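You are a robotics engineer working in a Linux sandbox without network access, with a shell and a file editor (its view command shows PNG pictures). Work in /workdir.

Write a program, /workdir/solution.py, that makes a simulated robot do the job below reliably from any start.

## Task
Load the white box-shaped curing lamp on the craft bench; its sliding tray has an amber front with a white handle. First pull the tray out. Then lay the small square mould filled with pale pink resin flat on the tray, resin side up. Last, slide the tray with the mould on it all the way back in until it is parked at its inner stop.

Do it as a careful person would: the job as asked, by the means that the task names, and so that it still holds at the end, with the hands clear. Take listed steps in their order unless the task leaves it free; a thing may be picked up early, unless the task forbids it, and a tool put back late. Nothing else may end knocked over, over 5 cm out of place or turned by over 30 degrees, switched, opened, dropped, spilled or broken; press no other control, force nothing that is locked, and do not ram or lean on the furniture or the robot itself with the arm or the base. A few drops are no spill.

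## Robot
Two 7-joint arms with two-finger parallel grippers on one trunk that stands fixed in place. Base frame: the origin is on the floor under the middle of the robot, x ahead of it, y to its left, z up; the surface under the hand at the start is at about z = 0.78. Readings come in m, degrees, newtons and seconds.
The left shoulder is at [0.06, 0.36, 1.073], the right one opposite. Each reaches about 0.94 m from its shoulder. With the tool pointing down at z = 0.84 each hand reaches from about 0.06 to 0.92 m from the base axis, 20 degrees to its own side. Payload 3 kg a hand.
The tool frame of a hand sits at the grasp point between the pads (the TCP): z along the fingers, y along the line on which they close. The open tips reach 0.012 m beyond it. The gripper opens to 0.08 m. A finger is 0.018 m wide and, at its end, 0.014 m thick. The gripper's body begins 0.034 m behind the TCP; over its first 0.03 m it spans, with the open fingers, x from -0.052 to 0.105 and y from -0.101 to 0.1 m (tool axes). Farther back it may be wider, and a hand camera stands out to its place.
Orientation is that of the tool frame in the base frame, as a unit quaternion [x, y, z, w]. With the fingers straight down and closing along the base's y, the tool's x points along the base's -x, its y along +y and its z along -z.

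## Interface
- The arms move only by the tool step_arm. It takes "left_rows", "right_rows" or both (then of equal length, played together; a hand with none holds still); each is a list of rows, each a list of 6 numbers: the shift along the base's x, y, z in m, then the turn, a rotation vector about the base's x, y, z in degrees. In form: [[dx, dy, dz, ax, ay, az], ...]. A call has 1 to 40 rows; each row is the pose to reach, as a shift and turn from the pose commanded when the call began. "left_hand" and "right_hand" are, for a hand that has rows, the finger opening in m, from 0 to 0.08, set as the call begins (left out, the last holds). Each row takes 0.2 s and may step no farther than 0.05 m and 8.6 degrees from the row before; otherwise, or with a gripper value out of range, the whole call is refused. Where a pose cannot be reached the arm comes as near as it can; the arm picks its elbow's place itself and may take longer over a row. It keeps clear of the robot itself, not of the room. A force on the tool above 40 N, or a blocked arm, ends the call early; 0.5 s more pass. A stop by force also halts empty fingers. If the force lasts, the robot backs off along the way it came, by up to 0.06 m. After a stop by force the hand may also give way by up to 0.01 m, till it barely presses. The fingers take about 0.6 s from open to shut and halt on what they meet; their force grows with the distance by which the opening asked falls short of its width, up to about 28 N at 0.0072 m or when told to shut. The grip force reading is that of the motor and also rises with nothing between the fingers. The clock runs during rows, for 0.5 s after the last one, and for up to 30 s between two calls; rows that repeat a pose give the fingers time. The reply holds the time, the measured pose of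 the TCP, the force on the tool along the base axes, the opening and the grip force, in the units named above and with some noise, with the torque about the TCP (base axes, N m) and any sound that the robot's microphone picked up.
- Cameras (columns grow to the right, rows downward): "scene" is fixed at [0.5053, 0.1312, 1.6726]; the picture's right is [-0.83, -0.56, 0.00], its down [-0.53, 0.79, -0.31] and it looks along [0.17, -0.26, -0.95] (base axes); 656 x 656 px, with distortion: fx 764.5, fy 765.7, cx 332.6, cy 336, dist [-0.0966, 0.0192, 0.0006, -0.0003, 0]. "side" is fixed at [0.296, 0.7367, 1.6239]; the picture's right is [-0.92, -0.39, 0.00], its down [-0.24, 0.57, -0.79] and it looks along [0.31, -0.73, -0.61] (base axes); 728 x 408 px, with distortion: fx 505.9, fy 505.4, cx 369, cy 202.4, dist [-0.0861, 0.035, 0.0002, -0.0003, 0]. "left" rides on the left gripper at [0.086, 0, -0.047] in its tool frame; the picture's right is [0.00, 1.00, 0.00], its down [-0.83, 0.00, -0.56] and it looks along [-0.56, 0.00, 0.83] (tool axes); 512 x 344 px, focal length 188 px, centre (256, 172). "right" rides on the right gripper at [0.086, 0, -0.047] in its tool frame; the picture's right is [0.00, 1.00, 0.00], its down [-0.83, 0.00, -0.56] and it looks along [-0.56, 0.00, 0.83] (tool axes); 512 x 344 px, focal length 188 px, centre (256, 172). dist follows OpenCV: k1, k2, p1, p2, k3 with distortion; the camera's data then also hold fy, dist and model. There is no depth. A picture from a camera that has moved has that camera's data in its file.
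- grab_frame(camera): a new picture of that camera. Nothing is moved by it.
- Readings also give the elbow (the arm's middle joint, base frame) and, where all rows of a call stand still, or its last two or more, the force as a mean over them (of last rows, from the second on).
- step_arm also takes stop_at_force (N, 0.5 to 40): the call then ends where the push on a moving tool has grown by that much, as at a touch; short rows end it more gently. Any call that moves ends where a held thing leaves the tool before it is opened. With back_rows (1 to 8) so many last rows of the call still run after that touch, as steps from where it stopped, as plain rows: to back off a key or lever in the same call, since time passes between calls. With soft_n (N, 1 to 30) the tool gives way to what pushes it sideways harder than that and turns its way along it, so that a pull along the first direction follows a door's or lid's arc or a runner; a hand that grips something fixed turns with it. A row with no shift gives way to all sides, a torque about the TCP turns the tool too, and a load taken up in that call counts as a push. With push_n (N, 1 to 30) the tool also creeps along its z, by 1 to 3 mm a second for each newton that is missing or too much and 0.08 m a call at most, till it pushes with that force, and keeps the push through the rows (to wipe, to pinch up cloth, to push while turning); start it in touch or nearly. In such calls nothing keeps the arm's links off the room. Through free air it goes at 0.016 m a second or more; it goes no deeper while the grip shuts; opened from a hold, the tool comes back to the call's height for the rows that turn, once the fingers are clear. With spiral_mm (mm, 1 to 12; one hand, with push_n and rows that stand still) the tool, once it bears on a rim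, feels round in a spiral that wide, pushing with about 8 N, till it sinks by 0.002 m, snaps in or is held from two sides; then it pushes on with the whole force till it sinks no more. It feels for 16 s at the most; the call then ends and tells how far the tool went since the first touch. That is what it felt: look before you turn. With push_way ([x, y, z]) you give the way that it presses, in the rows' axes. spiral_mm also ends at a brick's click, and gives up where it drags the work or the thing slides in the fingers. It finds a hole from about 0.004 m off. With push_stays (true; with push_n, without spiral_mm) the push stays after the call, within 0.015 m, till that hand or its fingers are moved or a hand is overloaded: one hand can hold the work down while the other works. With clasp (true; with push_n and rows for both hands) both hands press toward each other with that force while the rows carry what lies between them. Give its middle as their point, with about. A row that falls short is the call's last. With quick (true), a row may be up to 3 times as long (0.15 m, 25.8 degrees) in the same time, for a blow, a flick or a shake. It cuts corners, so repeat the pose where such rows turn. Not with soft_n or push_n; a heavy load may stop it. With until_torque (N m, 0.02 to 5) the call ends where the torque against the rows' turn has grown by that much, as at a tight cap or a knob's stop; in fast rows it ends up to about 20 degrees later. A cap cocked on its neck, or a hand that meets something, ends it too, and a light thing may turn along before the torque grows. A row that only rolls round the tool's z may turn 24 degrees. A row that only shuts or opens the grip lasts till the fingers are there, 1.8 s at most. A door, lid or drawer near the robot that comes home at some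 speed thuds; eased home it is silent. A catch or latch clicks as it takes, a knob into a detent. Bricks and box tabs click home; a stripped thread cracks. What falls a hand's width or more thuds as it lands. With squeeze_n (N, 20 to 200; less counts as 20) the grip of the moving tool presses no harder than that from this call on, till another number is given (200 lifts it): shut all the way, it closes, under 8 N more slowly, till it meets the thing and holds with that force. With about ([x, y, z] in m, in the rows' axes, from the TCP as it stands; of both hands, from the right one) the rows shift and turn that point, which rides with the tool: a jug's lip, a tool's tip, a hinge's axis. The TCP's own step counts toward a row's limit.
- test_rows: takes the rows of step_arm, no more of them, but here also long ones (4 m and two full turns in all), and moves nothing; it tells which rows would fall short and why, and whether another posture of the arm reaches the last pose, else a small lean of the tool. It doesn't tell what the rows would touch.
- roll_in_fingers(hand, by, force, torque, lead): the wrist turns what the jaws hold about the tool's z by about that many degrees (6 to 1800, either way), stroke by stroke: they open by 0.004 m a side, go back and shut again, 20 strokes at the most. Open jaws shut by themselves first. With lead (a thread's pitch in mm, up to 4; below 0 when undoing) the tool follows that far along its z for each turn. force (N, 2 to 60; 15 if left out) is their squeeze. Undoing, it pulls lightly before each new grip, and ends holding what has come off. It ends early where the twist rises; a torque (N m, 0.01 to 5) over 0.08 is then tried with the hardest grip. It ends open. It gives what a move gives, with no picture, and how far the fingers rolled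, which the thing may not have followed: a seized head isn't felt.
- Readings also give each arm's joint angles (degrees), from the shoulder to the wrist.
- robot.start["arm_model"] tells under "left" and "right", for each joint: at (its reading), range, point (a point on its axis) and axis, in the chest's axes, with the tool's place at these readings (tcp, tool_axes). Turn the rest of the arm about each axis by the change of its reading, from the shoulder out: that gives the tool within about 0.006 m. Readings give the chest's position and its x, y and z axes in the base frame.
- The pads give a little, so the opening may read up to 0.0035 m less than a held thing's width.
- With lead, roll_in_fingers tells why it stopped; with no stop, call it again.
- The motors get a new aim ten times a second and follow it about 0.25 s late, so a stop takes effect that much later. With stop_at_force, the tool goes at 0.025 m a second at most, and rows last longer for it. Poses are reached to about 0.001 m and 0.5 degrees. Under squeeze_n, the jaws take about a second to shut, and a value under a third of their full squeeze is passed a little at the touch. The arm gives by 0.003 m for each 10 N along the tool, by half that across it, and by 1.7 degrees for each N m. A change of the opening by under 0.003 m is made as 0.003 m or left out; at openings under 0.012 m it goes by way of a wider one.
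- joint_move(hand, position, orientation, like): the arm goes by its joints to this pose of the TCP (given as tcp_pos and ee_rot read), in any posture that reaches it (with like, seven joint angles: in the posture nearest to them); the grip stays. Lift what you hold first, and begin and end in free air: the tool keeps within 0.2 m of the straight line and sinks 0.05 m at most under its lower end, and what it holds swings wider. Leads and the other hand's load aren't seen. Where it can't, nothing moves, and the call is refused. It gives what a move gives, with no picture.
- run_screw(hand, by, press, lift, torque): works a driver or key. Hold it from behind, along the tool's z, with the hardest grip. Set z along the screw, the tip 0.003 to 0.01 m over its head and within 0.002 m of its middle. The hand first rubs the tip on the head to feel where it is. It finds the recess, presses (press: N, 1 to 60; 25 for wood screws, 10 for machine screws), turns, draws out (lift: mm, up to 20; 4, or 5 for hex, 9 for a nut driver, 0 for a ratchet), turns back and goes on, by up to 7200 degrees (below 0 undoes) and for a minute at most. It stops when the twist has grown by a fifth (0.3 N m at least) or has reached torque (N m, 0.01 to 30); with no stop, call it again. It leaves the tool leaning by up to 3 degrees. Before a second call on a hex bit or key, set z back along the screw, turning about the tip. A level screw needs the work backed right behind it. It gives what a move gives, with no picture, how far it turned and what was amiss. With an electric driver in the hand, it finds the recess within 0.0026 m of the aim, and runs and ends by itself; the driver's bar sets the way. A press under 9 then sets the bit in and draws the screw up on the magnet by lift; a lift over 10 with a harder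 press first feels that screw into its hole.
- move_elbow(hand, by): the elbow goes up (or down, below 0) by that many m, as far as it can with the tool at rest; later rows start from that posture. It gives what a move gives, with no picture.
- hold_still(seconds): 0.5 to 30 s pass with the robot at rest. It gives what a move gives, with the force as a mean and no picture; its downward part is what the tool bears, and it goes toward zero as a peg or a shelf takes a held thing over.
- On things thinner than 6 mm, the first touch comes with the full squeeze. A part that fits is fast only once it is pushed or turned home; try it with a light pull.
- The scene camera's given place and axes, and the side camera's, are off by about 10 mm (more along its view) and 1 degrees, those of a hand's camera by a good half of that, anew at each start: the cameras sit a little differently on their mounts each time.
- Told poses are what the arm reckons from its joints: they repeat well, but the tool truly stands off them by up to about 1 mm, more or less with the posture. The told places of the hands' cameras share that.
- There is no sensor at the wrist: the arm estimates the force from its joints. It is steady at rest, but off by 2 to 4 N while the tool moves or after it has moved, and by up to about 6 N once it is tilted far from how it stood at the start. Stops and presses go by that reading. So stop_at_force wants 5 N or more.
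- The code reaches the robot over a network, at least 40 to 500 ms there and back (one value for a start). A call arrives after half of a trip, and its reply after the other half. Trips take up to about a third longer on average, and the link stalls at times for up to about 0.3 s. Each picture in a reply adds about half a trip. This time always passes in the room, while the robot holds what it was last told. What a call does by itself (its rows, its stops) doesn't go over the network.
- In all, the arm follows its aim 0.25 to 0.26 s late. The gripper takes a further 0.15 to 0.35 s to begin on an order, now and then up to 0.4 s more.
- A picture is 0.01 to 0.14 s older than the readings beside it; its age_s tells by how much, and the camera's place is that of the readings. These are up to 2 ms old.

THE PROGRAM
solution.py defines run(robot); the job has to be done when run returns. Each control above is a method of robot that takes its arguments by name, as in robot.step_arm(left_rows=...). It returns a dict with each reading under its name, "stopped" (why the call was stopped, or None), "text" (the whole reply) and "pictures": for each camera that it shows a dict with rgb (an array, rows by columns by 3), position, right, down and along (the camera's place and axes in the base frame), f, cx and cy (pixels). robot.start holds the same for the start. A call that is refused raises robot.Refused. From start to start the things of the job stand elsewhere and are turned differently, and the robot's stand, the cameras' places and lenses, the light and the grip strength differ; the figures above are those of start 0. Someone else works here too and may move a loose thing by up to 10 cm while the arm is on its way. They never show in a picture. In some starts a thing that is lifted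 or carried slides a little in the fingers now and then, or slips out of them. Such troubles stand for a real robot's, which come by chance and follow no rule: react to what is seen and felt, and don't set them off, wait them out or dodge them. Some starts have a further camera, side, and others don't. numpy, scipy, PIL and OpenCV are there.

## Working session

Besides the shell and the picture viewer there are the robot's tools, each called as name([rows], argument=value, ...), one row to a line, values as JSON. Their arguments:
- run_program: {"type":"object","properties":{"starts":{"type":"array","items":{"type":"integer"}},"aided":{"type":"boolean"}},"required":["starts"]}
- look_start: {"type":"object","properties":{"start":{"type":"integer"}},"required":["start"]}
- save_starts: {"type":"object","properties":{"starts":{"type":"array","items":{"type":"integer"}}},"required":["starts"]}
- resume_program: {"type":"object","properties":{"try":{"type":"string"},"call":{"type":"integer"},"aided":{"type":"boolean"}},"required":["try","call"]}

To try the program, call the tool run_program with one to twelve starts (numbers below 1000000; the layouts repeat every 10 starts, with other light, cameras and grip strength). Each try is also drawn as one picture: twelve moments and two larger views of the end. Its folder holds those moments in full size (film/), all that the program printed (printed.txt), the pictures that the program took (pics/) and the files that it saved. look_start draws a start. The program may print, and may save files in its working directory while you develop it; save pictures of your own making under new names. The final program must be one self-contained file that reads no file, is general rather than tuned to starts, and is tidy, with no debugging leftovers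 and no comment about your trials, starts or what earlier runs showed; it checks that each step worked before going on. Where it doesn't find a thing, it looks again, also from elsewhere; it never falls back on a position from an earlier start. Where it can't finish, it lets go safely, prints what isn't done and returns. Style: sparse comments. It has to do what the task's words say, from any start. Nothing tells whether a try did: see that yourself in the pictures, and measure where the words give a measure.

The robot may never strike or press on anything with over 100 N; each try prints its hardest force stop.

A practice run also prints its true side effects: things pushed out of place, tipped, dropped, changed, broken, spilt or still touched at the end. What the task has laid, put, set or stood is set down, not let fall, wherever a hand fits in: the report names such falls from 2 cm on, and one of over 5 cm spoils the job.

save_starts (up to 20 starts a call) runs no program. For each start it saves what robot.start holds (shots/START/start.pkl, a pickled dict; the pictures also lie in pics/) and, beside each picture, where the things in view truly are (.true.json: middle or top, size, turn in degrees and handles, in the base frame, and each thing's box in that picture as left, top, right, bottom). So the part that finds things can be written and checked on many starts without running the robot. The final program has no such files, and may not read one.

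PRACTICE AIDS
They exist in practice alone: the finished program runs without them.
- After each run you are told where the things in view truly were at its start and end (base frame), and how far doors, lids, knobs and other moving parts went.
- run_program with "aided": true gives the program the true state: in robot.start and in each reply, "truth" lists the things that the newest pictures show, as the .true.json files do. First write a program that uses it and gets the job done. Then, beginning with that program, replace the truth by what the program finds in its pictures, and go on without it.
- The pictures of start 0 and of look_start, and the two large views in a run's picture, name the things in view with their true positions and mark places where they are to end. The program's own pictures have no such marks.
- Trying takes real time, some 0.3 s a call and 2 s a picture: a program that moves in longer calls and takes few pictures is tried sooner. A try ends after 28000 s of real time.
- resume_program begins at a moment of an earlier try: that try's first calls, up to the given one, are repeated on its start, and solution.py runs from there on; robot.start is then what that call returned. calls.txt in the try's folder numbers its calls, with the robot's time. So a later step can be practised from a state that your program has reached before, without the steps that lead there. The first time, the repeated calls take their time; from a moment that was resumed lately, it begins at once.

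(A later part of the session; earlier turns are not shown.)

run_program(starts=[20,23], aided=true)

```text
start 20: the program ran to its end; ended at 106 s after 96 calls; force stops 0; side effects: none; picture: runs/007_start20/film.png
truly, at the start (base frame, m): curing tray middle [0.944, -0.05, 0.797], slid to 0.0 (shut 0.0, open 0.115); filled resin mould middle [0.625, -0.04, 0.785], turned -98.0 degrees; label roll middle [0.688, 0.32, 0.805], turned -90.0 degrees; heart bead board middle [0.702, 0.175, 0.783], turned -76.0 degrees; rubber stamp middle [0.695, -0.36, 0.812], turned -112.0 degrees; label roll middle [0.738, 0.268, 0.805], turned -90.0 degrees; brooch middle [0.692, -0.27, 0.785], turned -90.0 degrees; spent label roll middle [0.698, 0.388, 0.805], turned -90.0 degrees; fish bead board middle [0.722, 0.075, 0.783], turned -109.0 degrees; bangle middle [0.74, -0.2, 0.786], turned -90.0 degrees; heat press heat dial middle [0.832, 0.176, 0.838], turned to 0.0 degrees (shut 0.0, open 180.0); ink pad middle [0.78, -0.38, 0.787], turned -81.0 degrees; heat press switch middle [0.824, 0.315, 0.83], turned to -0.0 degrees (shut 0.0, open 20.0); ultrasonic cleaner start button middle [0.864, -0.328, 0.828], slid to -0.0 (shut 0.0, open 0.002); order card middle [0.74, -0.5, 0.78], turned -90.0 degrees; pin back middle [0.71, 0.475, 0.786], turned -90.0 degrees
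truly, at the end (base frame, m): curing tray middle [0.945, -0.05, 0.797], slid to -0.0 (shut 0.0, open 0.115); filled resin mould middle [0.982, -0.05, 0.794], turned -90.0 degrees; fish bead board middle [0.722, 0.075, 0.783], turned -109.0 degrees; bangle middle [0.74, -0.2, 0.786], turned -90.0 degrees; uv lamp start button middle [0.946, -0.095, 0.865], slid to -0.0 (shut 0.0, open 0.002); heat press heat dial middle [0.832, 0.176, 0.838], turned to 0.0 degrees (shut 0.0, open 180.0); heart bead board middle [0.702, 0.175, 0.783], turned -76.0 degrees; brooch middle [0.692, -0.27, 0.785], turned -90.0 degrees; uv lamp middle [0.986, -0.05, 0.822], turned -90.0 degrees; ultrasonic cleaner start button middle [0.864, -0.328, 0.828], slid to -0.0 (shut 0.0, open 0.002); ultrasonic cleaner lid middle [0.944, -0.3, 0.869], turned to -0.0 degrees (shut 0.0, open 100.0); label roll middle [0.738, 0.268, 0.805], turned -90.0 degrees; rubber stamp middle [0.695, -0.36, 0.812], turned -112.0 degrees; ultrasonic cleaner middle [0.94, -0.3, 0.823], turned -90.0 degrees; spent label roll middle [0.698, 0.388, 0.805], turned -90.0 degrees; label roll middle [0.688, 0.32, 0.805], turned -90.0 degrees
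truly, parts that move: curing tray slides from 0 (shut) to 115 (open) mm: 0 at the start, 0 to 115 on the way, -0 at the end; heat press heat dial turns from 0 (shut) to 180 (open) degrees: 0 at the start, 0 to 0 on the way, 0 at the end; heat press switch turns from 0 (shut) to 20 (open) degrees: -0 at the start, -0 to -0 on the way, -0 at the end; ultrasonic cleaner start button slides from 0 (shut) to 2 (open) mm: -0 at the start, -0 to -0 on the way, -0 at the end; ultrasonic cleaner lid turns from 0 (shut) to 100 (open) degrees: -0 at the start, -0 to -0 on the way, -0 at the end; calculator clear key slides from 0 (shut) to 2 (open) mm: -0 at the start, -0 to -0 on the way, -0 at the end; press lever turns from 0 (shut) to 32 (open) degrees: -0 at the start, -0 to -0 on the way, -0 at the end; uv lamp start button slides from 0 (shut) to 2 (open) mm: -0 at the start, -0 to -0 on the way, -0 at the end
Trying again: the mould is not where it was
Done.

start 23: the program ran to its end; ended at 127 s after 94 calls; force stops 0; side effects: none; picture: runs/007_start23/film.png
truly, at the start (base frame, m): curing tray middle [0.894, -0.05, 0.797], slid to 0.0 (shut 0.0, open 0.115); filled resin mould middle [0.46, -0.019, 0.785], turned 148.0 degrees; brooch middle [0.642, -0.27, 0.785], turned -90.0 degrees; label roll middle [0.638, 0.32, 0.805], turned -90.0 degrees; rubber stamp middle [0.645, -0.36, 0.812], turned -112.0 degrees; bangle middle [0.69, -0.2, 0.786], turned -90.0 degrees; label roll middle [0.688, 0.268, 0.805], turned -90.0 degrees; heart bead board middle [0.652, 0.175, 0.783], turned -76.0 degrees; spent label roll middle [0.648, 0.388, 0.805], turned -90.0 degrees; fish bead board middle [0.672, 0.075, 0.783], turned -109.0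 degrees; heat press heat dial middle [0.782, 0.176, 0.838], turned to 0.0 degrees (shut 0.0, open 180.0); heat press switch middle [0.774, 0.315, 0.83], turned to -0.0 degrees (shut 0.0, open 20.0); ink pad middle [0.73, -0.38, 0.787], turned -81.0 degrees; ultrasonic cleaner start button middle [0.814, -0.328, 0.828], slid to -0.0 (shut 0.0, open 0.002); pin back middle [0.66, 0.475, 0.786], turned -90.0 degrees; ultrasonic cleaner lid middle [0.894, -0.3, 0.869], turned to -0.0 degrees (shut 0.0, open 100.0)
truly, at the end (base frame, m): curing tray middle [0.895, -0.05, 0.797], slid to 0.0 (shut 0.0, open 0.115); filled resin mould middle [0.929, -0.051, 0.794], turned 180.0 degrees; fish bead board middle [0.672, 0.075, 0.783], turned -109.0 degrees; bangle middle [0.69, -0.2, 0.786], turned -90.0 degrees; uv lamp start button middle [0.896, -0.095, 0.865], slid to -0.0 (shut 0.0, open 0.002); heat press heat dial middle [0.782, 0.176, 0.838], turned to 0.0 degrees (shut 0.0, open 180.0); brooch middle [0.642, -0.27, 0.785], turned -90.0 degrees; heart bead board middle [0.652, 0.175, 0.783], turned -76.0 degrees; uv lamp middle [0.936, -0.051, 0.822], turned -90.0 degrees; spent label roll middle [0.648, 0.388, 0.805], turned -90.0 degrees; ultrasonic cleaner start button middle [0.814, -0.328, 0.828], slid to -0.0 (shut 0.0, open 0.002); ultrasonic cleaner lid middle [0.894, -0.3, 0.869], turned to -0.0 degrees (shut 0.0, open 100.0); label roll middle [0.638, 0.32, 0.805], turned -90.0 degrees; rubber stamp middle [0.645, -0.36, 0.812], turned -112.0 degrees; label roll middle [0.688, 0.268, 0.805], turned -90.0 degrees; pin back middle [0.66, 0.475, 0.786], turned -90.0 degrees
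truly, parts that move: curing tray slides from 0 (shut) to 115 (open) mm: 0 at the start, 0 to 113 on the way, 0 at the end; heat press heat dial turns from 0 (shut) to 180 (open) degrees: 0 at the start, 0 to 0 on the way, 0 at the end; heat press switch turns from 0 (shut) to 20 (open) degrees: -0 at the start, -0 to -0 on the way, -0 at the end; ultrasonic cleaner start button slides from 0 (shut) to 2 (open) mm: -0 at the start, -0 to -0 on the way, -0 at the end; ultrasonic cleaner lid turns from 0 (shut) to 100 (open) degrees: -0 at the start, -0 to -0 on the way, -0 at the end; press lever turns from 0 (shut) to 32 (open) degrees: -0 at the start, -0 to -0 on the way, -0 at the end; uv lamp start button slides from 0 (shut) to 2 (open) mm: -0 at the start, -0 to -0 on the way, -0 at the end
Trying again: the mould is not where it was
Done.
```

```bash
cd /workdir; cut -c1-200 runs/007_start20/log.txt | grep -v "  shot"
```

```text
2.4 prepare [0.4492, 0.4199, 1.0802] F [-0.1, 0.6, -0.5] g 0.0799 M[0.625, -0.04, 0.785] -98.0 t0 T0.0 [0.881, -0.05, 0.81]  
5.6 prepare [0.5503, -0.2493, 1.0198] F [1.0, 0.8, 0.0] g 0.0799 M[0.625, -0.04, 0.785] -98.0 t0 T0.0 [0.881, -0.05, 0.81]  
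9.0 prepare [0.5496, -0.1503, 1.0201] F [0.2, 1.0, -1.4] g 0.0799 M[0.625, -0.04, 0.785] -98.0 t0 T0.0 [0.881, -0.05, 0.81]  
11.0 survey_lamp [0.7653, -0.0347, 0.9198] F [-0.3, 1.2, 0.5] g 0.0799 M[0.625, -0.04, 0.785] -98.0 t0 T0.0 [0.881, -0.05, 0.81] L[0.985, -0.05, 0.822] -90.0 
  > survey_lamp  H [ 0.8821 -0.0499  0.8095] yaw 0.01 open -0.0 mount [-2.7  0.2  3.   0.   0.1  0.2]
13.0 hover_at_handle [0.8523, -0.0511, 0.8502] F [1.0, 1.3, -0.1] g 0.0799 M[0.625, -0.04, 0.785] -98.0 t0 T0.0 [0.881, -0.05, 0.81] L[0.985, -0.05, 0.822] -90.0 
  > hover_at_handle  H [ 0.8818 -0.0506  0.8093] yaw -0.27 open 0.4 mount [-2.8 -0.3  2.9 -0.1  0.2  0.5]
15.1 slide_tray [0.8854, -0.0506, 0.8107] F [0.2, 2.2, -0.8] g 0.0799 M[0.625, -0.04, 0.785] -98.0 t0 T0.0 [0.881, -0.05, 0.81] L[0.985, -0.05, 0.822] -90.0 
17.1 grip [0.8852, -0.0501, 0.8103] F [-0.2, 2.5, -1.1] g 0.059 M[0.625, -0.04, 0.785] -98.0 t0 T-0.0 [0.881, -0.049, 0.81] L[0.985, -0.05, 0.822] -90.0 
18.1 slide_tray [0.8852, -0.0501, 0.8103] F [-0.3, 2.4, 1.2] g 0.059 M[0.625, -0.04, 0.785] -98.0 t0 T-0.0 [0.881, -0.049, 0.81] L[0.985, -0.05, 0.822] -90.0 
19.7 slide_tray [0.8711, -0.0499, 0.8104] F [3.8, 2.3, 0.3] g 0.059 M[0.625, -0.04, 0.785] -98.0 t0 T0.0138 [0.867, -0.049, 0.81] L[0.985, -0.05, 0.822] -90.0 
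  > follow_lamp 0.00043593733842832785 H [ 0.868  -0.0499  0.8104] yaw -0.36 open 14.1 mount 
22.6 slide_tray [0.842, -0.0499, 0.8104] F [3.2, 2.4, 2.0] g 0.059 M[0.625, -0.04, 0.785] -98.0 t0 T0.0429 [0.838, -0.049, 0.81] L[0.985, -0.05, 0.822] -90.0 
  > follow_lamp 0.00040656039181440756 H [ 0.839  -0.0498  0.8111] yaw -0.45 open 42.8 mount 
25.4 slide_tray [0.8114, -0.0498, 0.8103] F [2.8, 2.2, 0.3] g 0.059 M[0.625, -0.04, 0.785] -98.0 t0 T0.0736 [0.807, -0.049, 0.81] L[0.985, -0.05, 0.822] -90.0 
  > follow_lamp -0.0003073298098596987 H [ 0.808  -0.0495  0.8113] yaw -0.43 open 73.7 mount 
28.2 slide_tray [0.7814, -0.0496, 0.8102] F [3.0, 1.0, 1.4] g 0.059 M[0.625, -0.04, 0.785] -98.0 t0 T0.103 [0.778, -0.049, 0.81] L[0.985, -0.05, 0.822] -90.0 
  > follow_lamp 0.0004751006946321565 H [ 0.7784 -0.0492  0.8112] yaw -0.44 open 103.2 mount 
29.6 slide_tray [0.7752, -0.0495, 0.8103] F [3.4, 1.3, 1.2] g 0.059 M[0.625, -0.04, 0.785] -98.0 t0 T0.1093 [0.771, -0.049, 0.81] L[0.985, -0.05, 0.822] -90.0 
  > follow_lamp 9.855692209187385e-05 H [ 0.7721 -0.0494  0.811 ] yaw -0.43 open 109.3 mount 
31.6 slide_tray [0.7699, -0.0494, 0.8104] F [4.8, 0.9, 1.1] g 0.059 M[0.625, -0.04, 0.785] -98.0 t0 T0.1147 [0.766, -0.049, 0.81] L[0.985, -0.05, 0.822] -90.0 
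  > follow_lamp -0.000104599084709593 H [ 0.7667 -0.049   0.8111] yaw -0.47 open 114.7 mount 
32.9 slide_tray [0.7696, -0.0494, 0.8104] F [4.7, 1.0, -0.5] g 0.059 M[0.625, -0.04, 0.785] -98.0 t0 T0.115 [0.766, -0.049, 0.81] L[0.985, -0.05, 0.822] -90.0 
34.9 grip [0.7685, -0.0494, 0.8114] F [1.9, 0.3, -1.7] g 0.0799 M[0.625, -0.04, 0.785] -98.0 t0 T0.115 [0.765, -0.049, 0.81] L[0.984, -0.05, 0.822] -90.0 
36.1 let_go [0.7381, -0.0493, 0.8505] F [1.3, 1.4, -1.6] g 0.0799 M[0.625, -0.04, 0.785] -98.0 t0 T0.115 [0.765, -0.049, 0.81] L[0.984, -0.05, 0.822] -90.0 
37.3 rise_to [0.7385, -0.0494, 0.8818] F [1.2, 1.3, -2.0] g 0.0799 M[0.625, -0.04, 0.785] -98.0 t0 T0.115 [0.765, -0.049, 0.81] L[0.984, -0.05, 0.822] -90.0 
38.3 survey_lamp [0.7601, -0.0485, 0.9209] F [0.6, 0.8, -0.9] g 0.0799 M[0.625, -0.04, 0.785] -98.0 t0 T0.115 [0.765, -0.049, 0.81] L[0.984, -0.05, 0.822] -90.0 
  > survey_lamp  H [ 0.7643 -0.0491  0.8099] yaw -0.50 open 116.8 mount [-2.8 -0.3  2.9 -0.1  0.2  0.5]
  test every row is in reach
40.5 find_mould [0.5726, -0.04, 0.9493] F [0.2, 1.3, -1.4] g 0.0799 M[0.625, -0.04, 0.785] -98.0 t0 T0.115 [0.765, -0.049, 0.81] L[0.984, -0.05, 0.822] -90.0 
  > measure_mould (array([ 0.6249, -0.0399,  0.7799, -0.1419]), True)
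  test right hand would fall short: row 9 (row 9: the arm is stretc
  test every row is in reach
  test every row is in reach
  > plan_grasp (25, np.float64(-0.14188627815636864), 0.008)
42.3 pick_mould [0.5828, -0.0331, 0.8667] F [-0.7, 2.2, -1.5] g 0.0799 M[0.625, -0.04, 0.785] -98.0 t0 T0.115 [0.765, -0.049, 0.81] L[0.984, -0.05, 0.822] -90.0 
  > measure_mould (array([ 0.6257, -0.0404,  0.7799, -0.1343]), True)
43.5 pick_mould [0.634, -0.0421, 0.8271] F [-0.1, 2.6, -1.5] g 0.0799 M[0.648, -0.034, 0.786] -98.0 t0 T0.115 [0.765, -0.049, 0.81] L[0.984, -0.05, 0.822] -90.0 
  > measure_mould (None, False)
44.9 rise_to [0.6341, -0.0421, 0.8801] F [-0.4, 2.4, -0.5] g 0.0799 M[0.679, -0.026, 0.785] -95.0 t0 T0.115 [0.765, -0.049, 0.81] L[0.984, -0.05, 0.822] -90.0 
46.5 survey_lamp [0.7598, -0.0487, 0.9195] F [0.6, 1.4, -2.5] g 0.0799 M[0.679, -0.026, 0.785] -95.0 t0 T0.115 [0.765, -0.049, 0.81] L[0.984, -0.05, 0.822] -90.0 
  > survey_lamp  H [ 0.7644 -0.0491  0.81  ] yaw -0.47 open 116.7 mount [-2.8 -0.3  2.9 -0.1  0.2  0.5]
  > measure_mould (None, False)
  > mould_on_tray 
48.0 check_tray [0.7345, -0.0487, 0.8702] F [1.3, 1.1, -0.4] g 0.0799 M[0.679, -0.026, 0.785] -95.0 t0 T0.115 [0.765, -0.049, 0.81] L[0.984, -0.05, 0.822] -90.0 
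  > measure_mould (None, False)
  > mould_on_tray 
49.2 check_tray [0.7937, -0.0498, 0.8847] F [-0.2, 2.0, -1.6] g 0.0799 M[0.679, -0.026, 0.785] -95.0 t0 T0.115 [0.765, -0.049, 0.81] L[0.984, -0.05, 0.822] -90.0 
  > measure_mould (None, False)
  > mould_on_tray 
50.5 rise_to [0.7944, -0.05, 0.9098] F [0.7, -0.2, -0.6] g 0.0799 M[0.679, -0.026, 0.785] -95.0 t0 T0.115 [0.765, -0.049, 0.81] L[0.984, -0.05, 0.822] -90.0 
  test every row is in reach
52.4 find_mould [0.576, -0.0403, 0.95] F [1.2, 0.9, -1.2] g 0.0799 M[0.679, -0.026, 0.785] -95.0 t0 T0.115 [0.765, -0.049, 0.81] L[0.984, -0.05, 0.822] -90.0 
  > measure_mould (array([ 0.6785, -0.0263,  0.78  , -0.0898]), True)
  test right hand would fall short: row 9 (row 9: the arm is stretc
  test every row is in reach
  test every row is in reach
  > plan_grasp (25, np.float64(-0.0897562311580783), 0.008)
54.2 pick_mould [0.6362, -0.0219, 0.8675] F [0.2, 1.3, -0.9] g 0.0799 M[0.679, -0.026, 0.785] -95.0 t0 T0.115 [0.765, -0.049, 0.81] L[0.984, -0.05, 0.822] -90.0 
  > measure_mould (array([ 0.6792, -0.0263,  0.78  , -0.0934]), True)
55.4 pick_mould [0.6869, -0.0271, 0.8264] F [0.3, 0.4, -2.4] g 0.0799 M[0.679, -0.026, 0.785] -95.0 t0 T0.115 [0.765, -0.049, 0.81] L[0.984, -0.05, 0.822] -90.0 
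  > measure_mould (array([ 0.6791, -0.0264,  0.78  , -0.1045]), True)
56.6 pick_mould [0.6866, -0.0275, 0.8108] F [0.8, -0.2, -0.8] g 0.0799 M[0.679, -0.026, 0.785] -95.0 t0 T0.115 [0.765, -0.049, 0.81] L[0.984, -0.05, 0.822] -90.0 
58.8 lower_to [0.6875, -0.0268, 0.7965] F [1.9, 0.6, -1.3] g 0.0799 M[0.679, -0.026, 0.785] -95.0 t0 T0.115 [0.765, -0.049, 0.81] L[0.984, -0.05, 0.822] -90.0 
60.9 grip [0.6875, -0.0269, 0.7966] F [1.8, 0.6, -1.3] g 0.0464 M[0.68, -0.026, 0.786] -95.0 t1 T0.115 [0.765, -0.049, 0.81] L[0.984, -0.05, 0.822] -90.0 
62.1 lay_mould [0.6873, -0.0267, 0.8169] F [1.5, 0.6, -3.2] g 0.0464 M[0.68, -0.026, 0.806] -95.0 t1 T0.115 [0.765, -0.049, 0.81] L[0.984, -0.05, 0.822] -90.0 
63.1 carry [0.7075, -0.048, 0.816] F [0.8, 1.6, -2.0] g 0.0464 M[0.7, -0.048, 0.805] -90.0 t0 T0.115 [0.765, -0.049, 0.81] L[0.984, -0.05, 0.822] -90.0 
64.5 carry [0.7329, -0.0498, 0.8647] F [0.0, 0.7, -0.3] g 0.0464 M[0.725, -0.049, 0.854] -90.0 t1 T0.115 [0.765, -0.049, 0.81] L[0.984, -0.05, 0.822] -90.0 
66.7 carry [0.8709, -0.0501, 0.8652] F [-0.1, 0.9, -1.1] g 0.0464 M[0.863, -0.05, 0.854] -89.0 t1 T0.115 [0.765, -0.049, 0.81] L[0.984, -0.05, 0.822] -90.0 
68.5 carry [0.8705, -0.0499, 0.8181] F [0.4, 0.8, -1.0] g 0.0464 M[0.863, -0.049, 0.807] -90.0 t1 T0.115 [0.765, -0.049, 0.81] L[0.984, -0.05, 0.822] -90.0 
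70.5 lower_to [0.8721, -0.05, 0.8058] F [-0.4, -0.4, 0.9] g 0.0464 M[0.864, -0.049, 0.795] -90.0 t1 T0.115 [0.765, -0.049, 0.81] L[0.984, -0.05, 0.822] -90.0 
72.4 grip [0.8721, -0.05, 0.805] F [-0.4, 0.0, -0.2] g 0.0702 M[0.865, -0.049, 0.794] -90.0 t0 T0.115 [0.765, -0.049, 0.81] L[0.984, -0.05, 0.822] -90.0 
73.8 let_go [0.8715, -0.0497, 0.8594] F [1.2, 1.5, -2.6] g 0.0702 M[0.865, -0.049, 0.794] -90.0 t0 T0.115 [0.765, -0.049, 0.81] L[0.984, -0.05, 0.822] -90.0 
74.8 rise_to [0.8715, -0.0499, 0.8801] F [-0.6, -0.2, -0.5] g 0.0702 M[0.865, -0.049, 0.794] -90.0 t0 T0.115 [0.765, -0.049, 0.81] L[0.984, -0.05, 0.822] -90.0 
76.3 survey_lamp [0.7618, -0.0496, 0.9218] F [0.3, 2.8, -2.4] g 0.0799 M[0.865, -0.049, 0.794] -90.0 t0 T0.115 [0.765, -0.049, 0.81] L[0.984, -0.05, 0.822] -90.0 
  > survey_lamp  H [ 0.7642 -0.0505  0.8086] yaw -0.43 open 116.3 mount [-2.8 -0.3  2.9 -0.1  0.2  0.5]
  > measure_mould (array([ 0.8647, -0.051 ,  0.7876, -0.0089]), True)
  > mould_on_tray [ 0.8647 -0.051   0.7876 -0.0089]
77.8 hover_at_handle [0.7341, -0.0502, 0.8489] F [1.0, 1.8, -0.9] g 0.0799 M[0.865, -0.049, 0.794] -90.0 t0 T0.115 [0.765, -0.049, 0.81] L[0.984, -0.05, 0.822] -90.0 
  > hover_at_handle  H [ 0.7658 -0.05    0.8103] yaw -0.37 open 115.1 mount [-2.8 -0.3  2.9 -0.1  0.2  0.5]
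79.8 slide_tray [0.7699, -0.0501, 0.812] F [0.5, 2.0, -0.1] g 0.0799 M[0.865, -0.049, 0.794] -90.0 t0 T0.115 [0.765, -0.049, 0.81] L[0.984, -0.05, 0.822] -90.0 
81.9 grip [0.7699, -0.0505, 0.8112] F [0.6, 2.0, -0.1] g 0.059 M[0.865, -0.05, 0.794] -90.0 t0 T0.115 [0.765, -0.05, 0.81] L[0.984, -0.05, 0.822] -90.0 
82.9 slide_tray [0.7699, -0.0505, 0.8112] F [-0.6, -0.5, 3.3] g 0.059 M[0.865, -0.05, 0.794] -90.0 t0 T0.115 [0.765, -0.05, 0.81] L[0.984, -0.05, 0.822] -90.0 
84.5 slide_tray [0.7839, -0.0499, 0.8112] F [-3.1, -0.8, 3.4] g 0.059 M[0.879, -0.05, 0.794] -90.0 t0 T0.1012 [0.779, -0.049, 0.81] L[0.985, -0.05, 0.822] -90.0 
  > follow_lamp -0.00041435806486693483 H [ 0.7798 -0.0497  0.8111] yaw -0.34 open 101.5 mount 
87.3 slide_tray [0.814, -0.0501, 0.8112] F [-2.5, -0.9, 1.5] g 0.059 M[0.909, -0.05, 0.794] -90.0 t0 T0.0711 [0.809, -0.049, 0.81] L[0.985, -0.05, 0.822] -90.0 
  > follow_lamp 0.00024818966771961506 H [ 0.8104 -0.0501  0.8112] yaw -0.36 open 71.1 mount 
90.1 slide_tray [0.8445, -0.0502, 0.8112] F [-3.2, -0.8, 1.9] g 0.059 M[0.939, -0.05, 0.794] -90.0 t0 T0.0408 [0.84, -0.05, 0.81] L[0.985, -0.05, 0.822] -90.0 
  > follow_lamp -7.73727435152069e-05 H [ 0.8406 -0.05    0.8109] yaw -0.35 open 40.7 mount 
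92.9 slide_tray [0.8745, -0.0503, 0.811] F [-3.5, -0.3, 2.6] g 0.059 M[0.969, -0.05, 0.794] -90.0 t0 T0.0106 [0.87, -0.05, 0.81] L[0.985, -0.05, 0.822] -90.0 
  > follow_lamp -0.0003017988721334651 H [ 0.8705 -0.0499  0.8102] yaw -0.44 open 11.0 mount 
94.3 slide_tray [0.8812, -0.0503, 0.8112] F [-3.6, -0.3, 1.2] g 0.059 M[0.976, -0.05, 0.794] -90.0 t0 T0.0041 [0.876, -0.05, 0.81] L[0.985, -0.05, 0.822] -90.0 
  > follow_lamp -0.0003002571895181338 H [ 0.877  -0.05    0.8101] yaw -0.44 open 4.6 mount 
96.3 slide_tray [0.8862, -0.0498, 0.811] F [-5.0, -0.8, 1.5] g 0.059 M[0.981, -0.05, 0.794] -90.0 t0 T-0.0 [0.881, -0.049, 0.81] L[0.985, -0.05, 0.822] -90.0 
  > follow_lamp -0.0010616810308258081 H [ 0.8819 -0.0495  0.8103] yaw -0.61 open 0.7 mount 
97.8 slide_tray [0.8871, -0.0498, 0.8107] F [-5.5, 0.7, 1.0] g 0.059 M[0.982, -0.049, 0.794] -90.0 t0 T-0.0 [0.882, -0.049, 0.81] L[0.986, -0.05, 0.822] -90.0 
98.8 slide_tray [0.8871, -0.0498, 0.8107] F [-3.7, 1.3, -1.7] g 0.059 M[0.982, -0.049, 0.794] -90.0 t0 T-0.0 [0.882, -0.049, 0.81] L[0.986, -0.05, 0.822] -90.0 
100.6 grip [0.8879, -0.0507, 0.8112] F [-2.8, 1.2, -1.5] g 0.0799 M[0.982, -0.05, 0.794] -90.0 t0 T-0.0 [0.882, -0.05, 0.81] L[0.986, -0.05, 0.822] -90.0 
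101.8 let_go [0.8588, -0.0516, 0.8508] F [0.2, 2.3, -1.9] g 0.0799 M[0.982, -0.05, 0.794] -90.0 t0 T-0.0 [0.882, -0.05, 0.81] L[0.986, -0.05, 0.822] -90.0 
102.6 hover_at_handle [0.8518, -0.0485, 0.8507] F [1.5, 1.1, -1.0] g 0.0799 M[0.982, -0.05, 0.794] -90.0 t0 T-0.0 [0.882, -0.05, 0.81] L[0.986, -0.05, 0.822] -90.0 
  > hover_at_handle  H [ 0.8829 -0.0497  0.8096] yaw -0.41 open 0.6 mount [-2.8 -0.3  2.9 -0.1  0.2  0.5]
104.1 rise_to [0.8511, -0.048, 0.8991] F [-0.6, 0.8, -1.4] g 0.0799 M[0.982, -0.05, 0.794] -90.0 t0 T-0.0 [0.882, -0.05, 0.81] L[0.986, -0.05, 0.822] -90.0 
105.5 withdraw [0.7318, -0.048, 0.9791] F [0.9, 2.2, 0.1] g 0.0799 M[0.982, -0.05, 0.794] -90.0 t0 T-0.0 [0.882, -0.05, 0.81] L[0.986, -0.05, 0.822] -90.0 
```

```bash
cd /workdir; grep -n -B12 -A14 "TROUBLE\|None, False" runs/007_start23/log.txt | cut -c1-200 | head -70; grep "follow\|hover_at_handle H\|survey_lamp  H" runs/007_start23/log.txt | cut -c1-200
```

```text
38-  test every row is in reach
39-44.7 find_mould [0.4064, -0.0179, 0.9504] F [-0.6, -2.2, 1.8] g 0.0799 M[0.46, -0.019, 0.785] 148.0 t0 T0.113 [0.717, -0.05, 0.81] L[0.934, -0.051, 0.822] -90.0 
40-  shot 9 find_mould right
41-  > measure_mould (array([ 0.4608, -0.0194,  0.7799, -0.5649]), True)
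42-  test every row is in reach
43-  test every row is in reach
44-  > plan_grasp (20, np.float64(-0.5648960632236361), 0.0050000000000000044)
45-47.4 pick_mould [0.4224, 0.0052, 0.8657] F [-1.7, -1.5, 1.7] g 0.0799 M[0.46, -0.019, 0.785] 148.0 t0 T0.113 [0.717, -0.05, 0.81] L[0.934, -0.051, 0.822] -90.0 
46-  shot 10 pick_mould right
47-  > measure_mould (array([ 0.4607, -0.0199,  0.7799, -0.565 ]), True)
48-48.9 pick_mould [0.4653, -0.023, 0.8264] F [-0.4, 1.5, 2.6] g 0.0799 M[0.468, -0.029, 0.786] 148.0 t0 T0.113 [0.717, -0.05, 0.81] L[0.934, -0.051, 0.822] -90.0 
49-  shot 11 pick_mould right
50:  > measure_mould (None, False)
51-50.6 rise_to [0.4653, -0.0233, 0.8801] F [-0.6, 0.1, 2.6] g 0.0799 M[0.514, -0.082, 0.785] 150.0 t0 T0.113 [0.717, -0.05, 0.81] L[0.934, -0.051, 0.822] -90.0 
52-53.5 survey_lamp [0.7096, -0.0497, 0.9199] F [1.0, -0.6, 4.0] g 0.0799 M[0.514, -0.082, 0.785] 150.0 t0 T0.113 [0.717, -0.05, 0.81] L[0.934, -0.051, 0.822] -90.0 
53-  shot 12 survey_lamp right
54-  > survey_lamp  H [ 0.7164 -0.0503  0.8098] yaw -0.38 open 114.5 mount [ 4.8 -3.7 -0.1 -0.8 -0.2 -0.1]
55:  > measure_mould (None, False)
56-  > mould_on_tray 
57-56.1 check_tray [0.687, -0.0504, 0.8701] F [-0.3, 0.8, 4.1] g 0.0799 M[0.514, -0.082, 0.785] 150.0 t0 T0.113 [0.717, -0.05, 0.81] L[0.934, -0.051, 0.822] -90.0 
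58-  shot 13 check_tray right
59:  > measure_mould (None, False)
60-  > mould_on_tray 
61-57.6 check_tray [0.7461, -0.0511, 0.8845] F [-1.9, -1.4, 4.0] g 0.0799 M[0.514, -0.082, 0.785] 150.0 t0 T0.113 [0.717, -0.05, 0.81] L[0.934, -0.051, 0.822] -90.0 
62-  shot 14 check_tray right
63:  > measure_mould (None, False)
64-  > mould_on_tray 
65-59.2 rise_to [0.7459, -0.0505, 0.9096] F [-1.2, -0.8, 2.3] g 0.0799 M[0.514, -0.082, 0.785] 150.0 t0 T0.113 [0.717, -0.05, 0.81] L[0.934, -0.051, 0.822] -90.0 
66-  test every row is in reach
67-61.9 find_mould [0.4105, -0.02, 0.9498] F [-0.2, -1.5, 2.0] g 0.0799 M[0.514, -0.082, 0.785] 150.0 t0 T0.113 [0.717, -0.05, 0.81] L[0.934, -0.051, 0.822] -90.0 
68-  shot 15 find_mould right
69-  > measure_mould (array([ 0.5148, -0.0824,  0.7798, -0.5303]), True)
70-  test every row is in reach
71-  test every row is in reach
72-  > plan_grasp (20, np.float64(-0.5303273119732562), 0.0050000000000000044)
73-64.7 pick_mould [0.4767, -0.0595, 0.8664] F [-1.0, -0.4, 3.0] g 0.0799 M[0.514, -0.082, 0.785] 150.0 t0 T0.113 [0.717, -0.05, 0.81] L[0.934, -0.051, 0.822] -90.0 
74-  shot 16 pick_mould right
75-  > measure_mould (array([ 0.5147, -0.0826,  0.7798, -0.5289]), True)
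76-66.2 pick_mould [0.5192, -0.0855, 0.8258] F [-1.5, -1.0, 3.1] g 0.0799 M[0.514, -0.082, 0.785] 150.0 t0 T0.113 [0.717, -0.05, 0.81] L[0.934, -0.051, 0.822] -90.0 
77-  shot 17 pick_mould right
  > survey_lamp  H [ 0.8331 -0.051   0.8124] yaw 0.02 open -0.1 mount [ 4.4 -2.6 -0.7  0.  -0.1 -0.1]
  shot 2 follow_lamp right
  > follow_lamp -0.00016170562230782316 H [ 0.8181 -0.0514  0.8101] yaw 0.12 open 13.6 mount 
  shot 3 follow_lamp right
  > follow_lamp 2.7460954556038364e-05 H [ 0.7879 -0.0519  0.81  ] yaw 0.22 open 43.7 mount 
  shot 4 follow_lamp right
  > follow_lamp 3.0610744775817766e-05 H [ 0.7582 -0.0514  0.8103] yaw 0.13 open 73.6 mount 
  shot 5 follow_lamp right
  > follow_lamp -0.0001581226918713867 H [ 0.7274 -0.0522  0.8093] yaw 0.20 open 104.1 mount 
  shot 6 follow_lamp right
  > follow_lamp -0.000594102269993819 H [ 0.7213 -0.0534  0.8084] yaw 0.52 open 110.0 mount 
  shot 7 follow_lamp right
  > follow_lamp 0.00029030813933368475 H [ 0.7162 -0.0534  0.8075] yaw 0.48 open 114.8 mount 
  > survey_lamp  H [ 0.7164 -0.0507  0.8099] yaw -0.29 open 114.6 mount [ 4.8 -3.7 -0.1 -0.8 -0.2 -0.1]
  > survey_lamp  H [ 0.7164 -0.0503  0.8098] yaw -0.38 open 114.5 mount [ 4.8 -3.7 -0.1 -0.8 -0.2 -0.1]
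  > survey_lamp  H [ 0.7164 -0.0508  0.8099] yaw -0.25 open 114.1 mount [ 4.8 -3.7 -0.1 -0.8 -0.2 -0.1]
  shot 21 follow_lamp right
  > follow_lamp -0.00024220425740693712 H [ 0.7314 -0.0507  0.8105] yaw -0.30 open 99.4 mount 
  shot 22 follow_lamp right
  > follow_lamp 0.00017520941266583462 H [ 0.7619 -0.0506  0.8109] yaw -0.35 open 68.8 mount 
  shot 23 follow_lamp right
  > follow_lamp -3.1098123255246524e-05 H [ 0.7907 -0.0508  0.8104] yaw -0.30 open 39.7 mount 
  shot 24 follow_lamp right
  > follow_lamp -0.00024685047375947247 H [ 0.8215 -0.0508  0.8104] yaw -0.33 open 9.3 mount 
  shot 25 follow_lamp right
  > follow_lamp 7.18528806348739e-05 H [ 0.8266 -0.0509  0.8101] yaw -0.33 open 4.2 mount 
  shot 26 follow_lamp right
  > follow_lamp -7.794218249109093e-05 H [ 0.8305 -0.0508  0.8104] yaw -0.39 open 0.3 mount 
```

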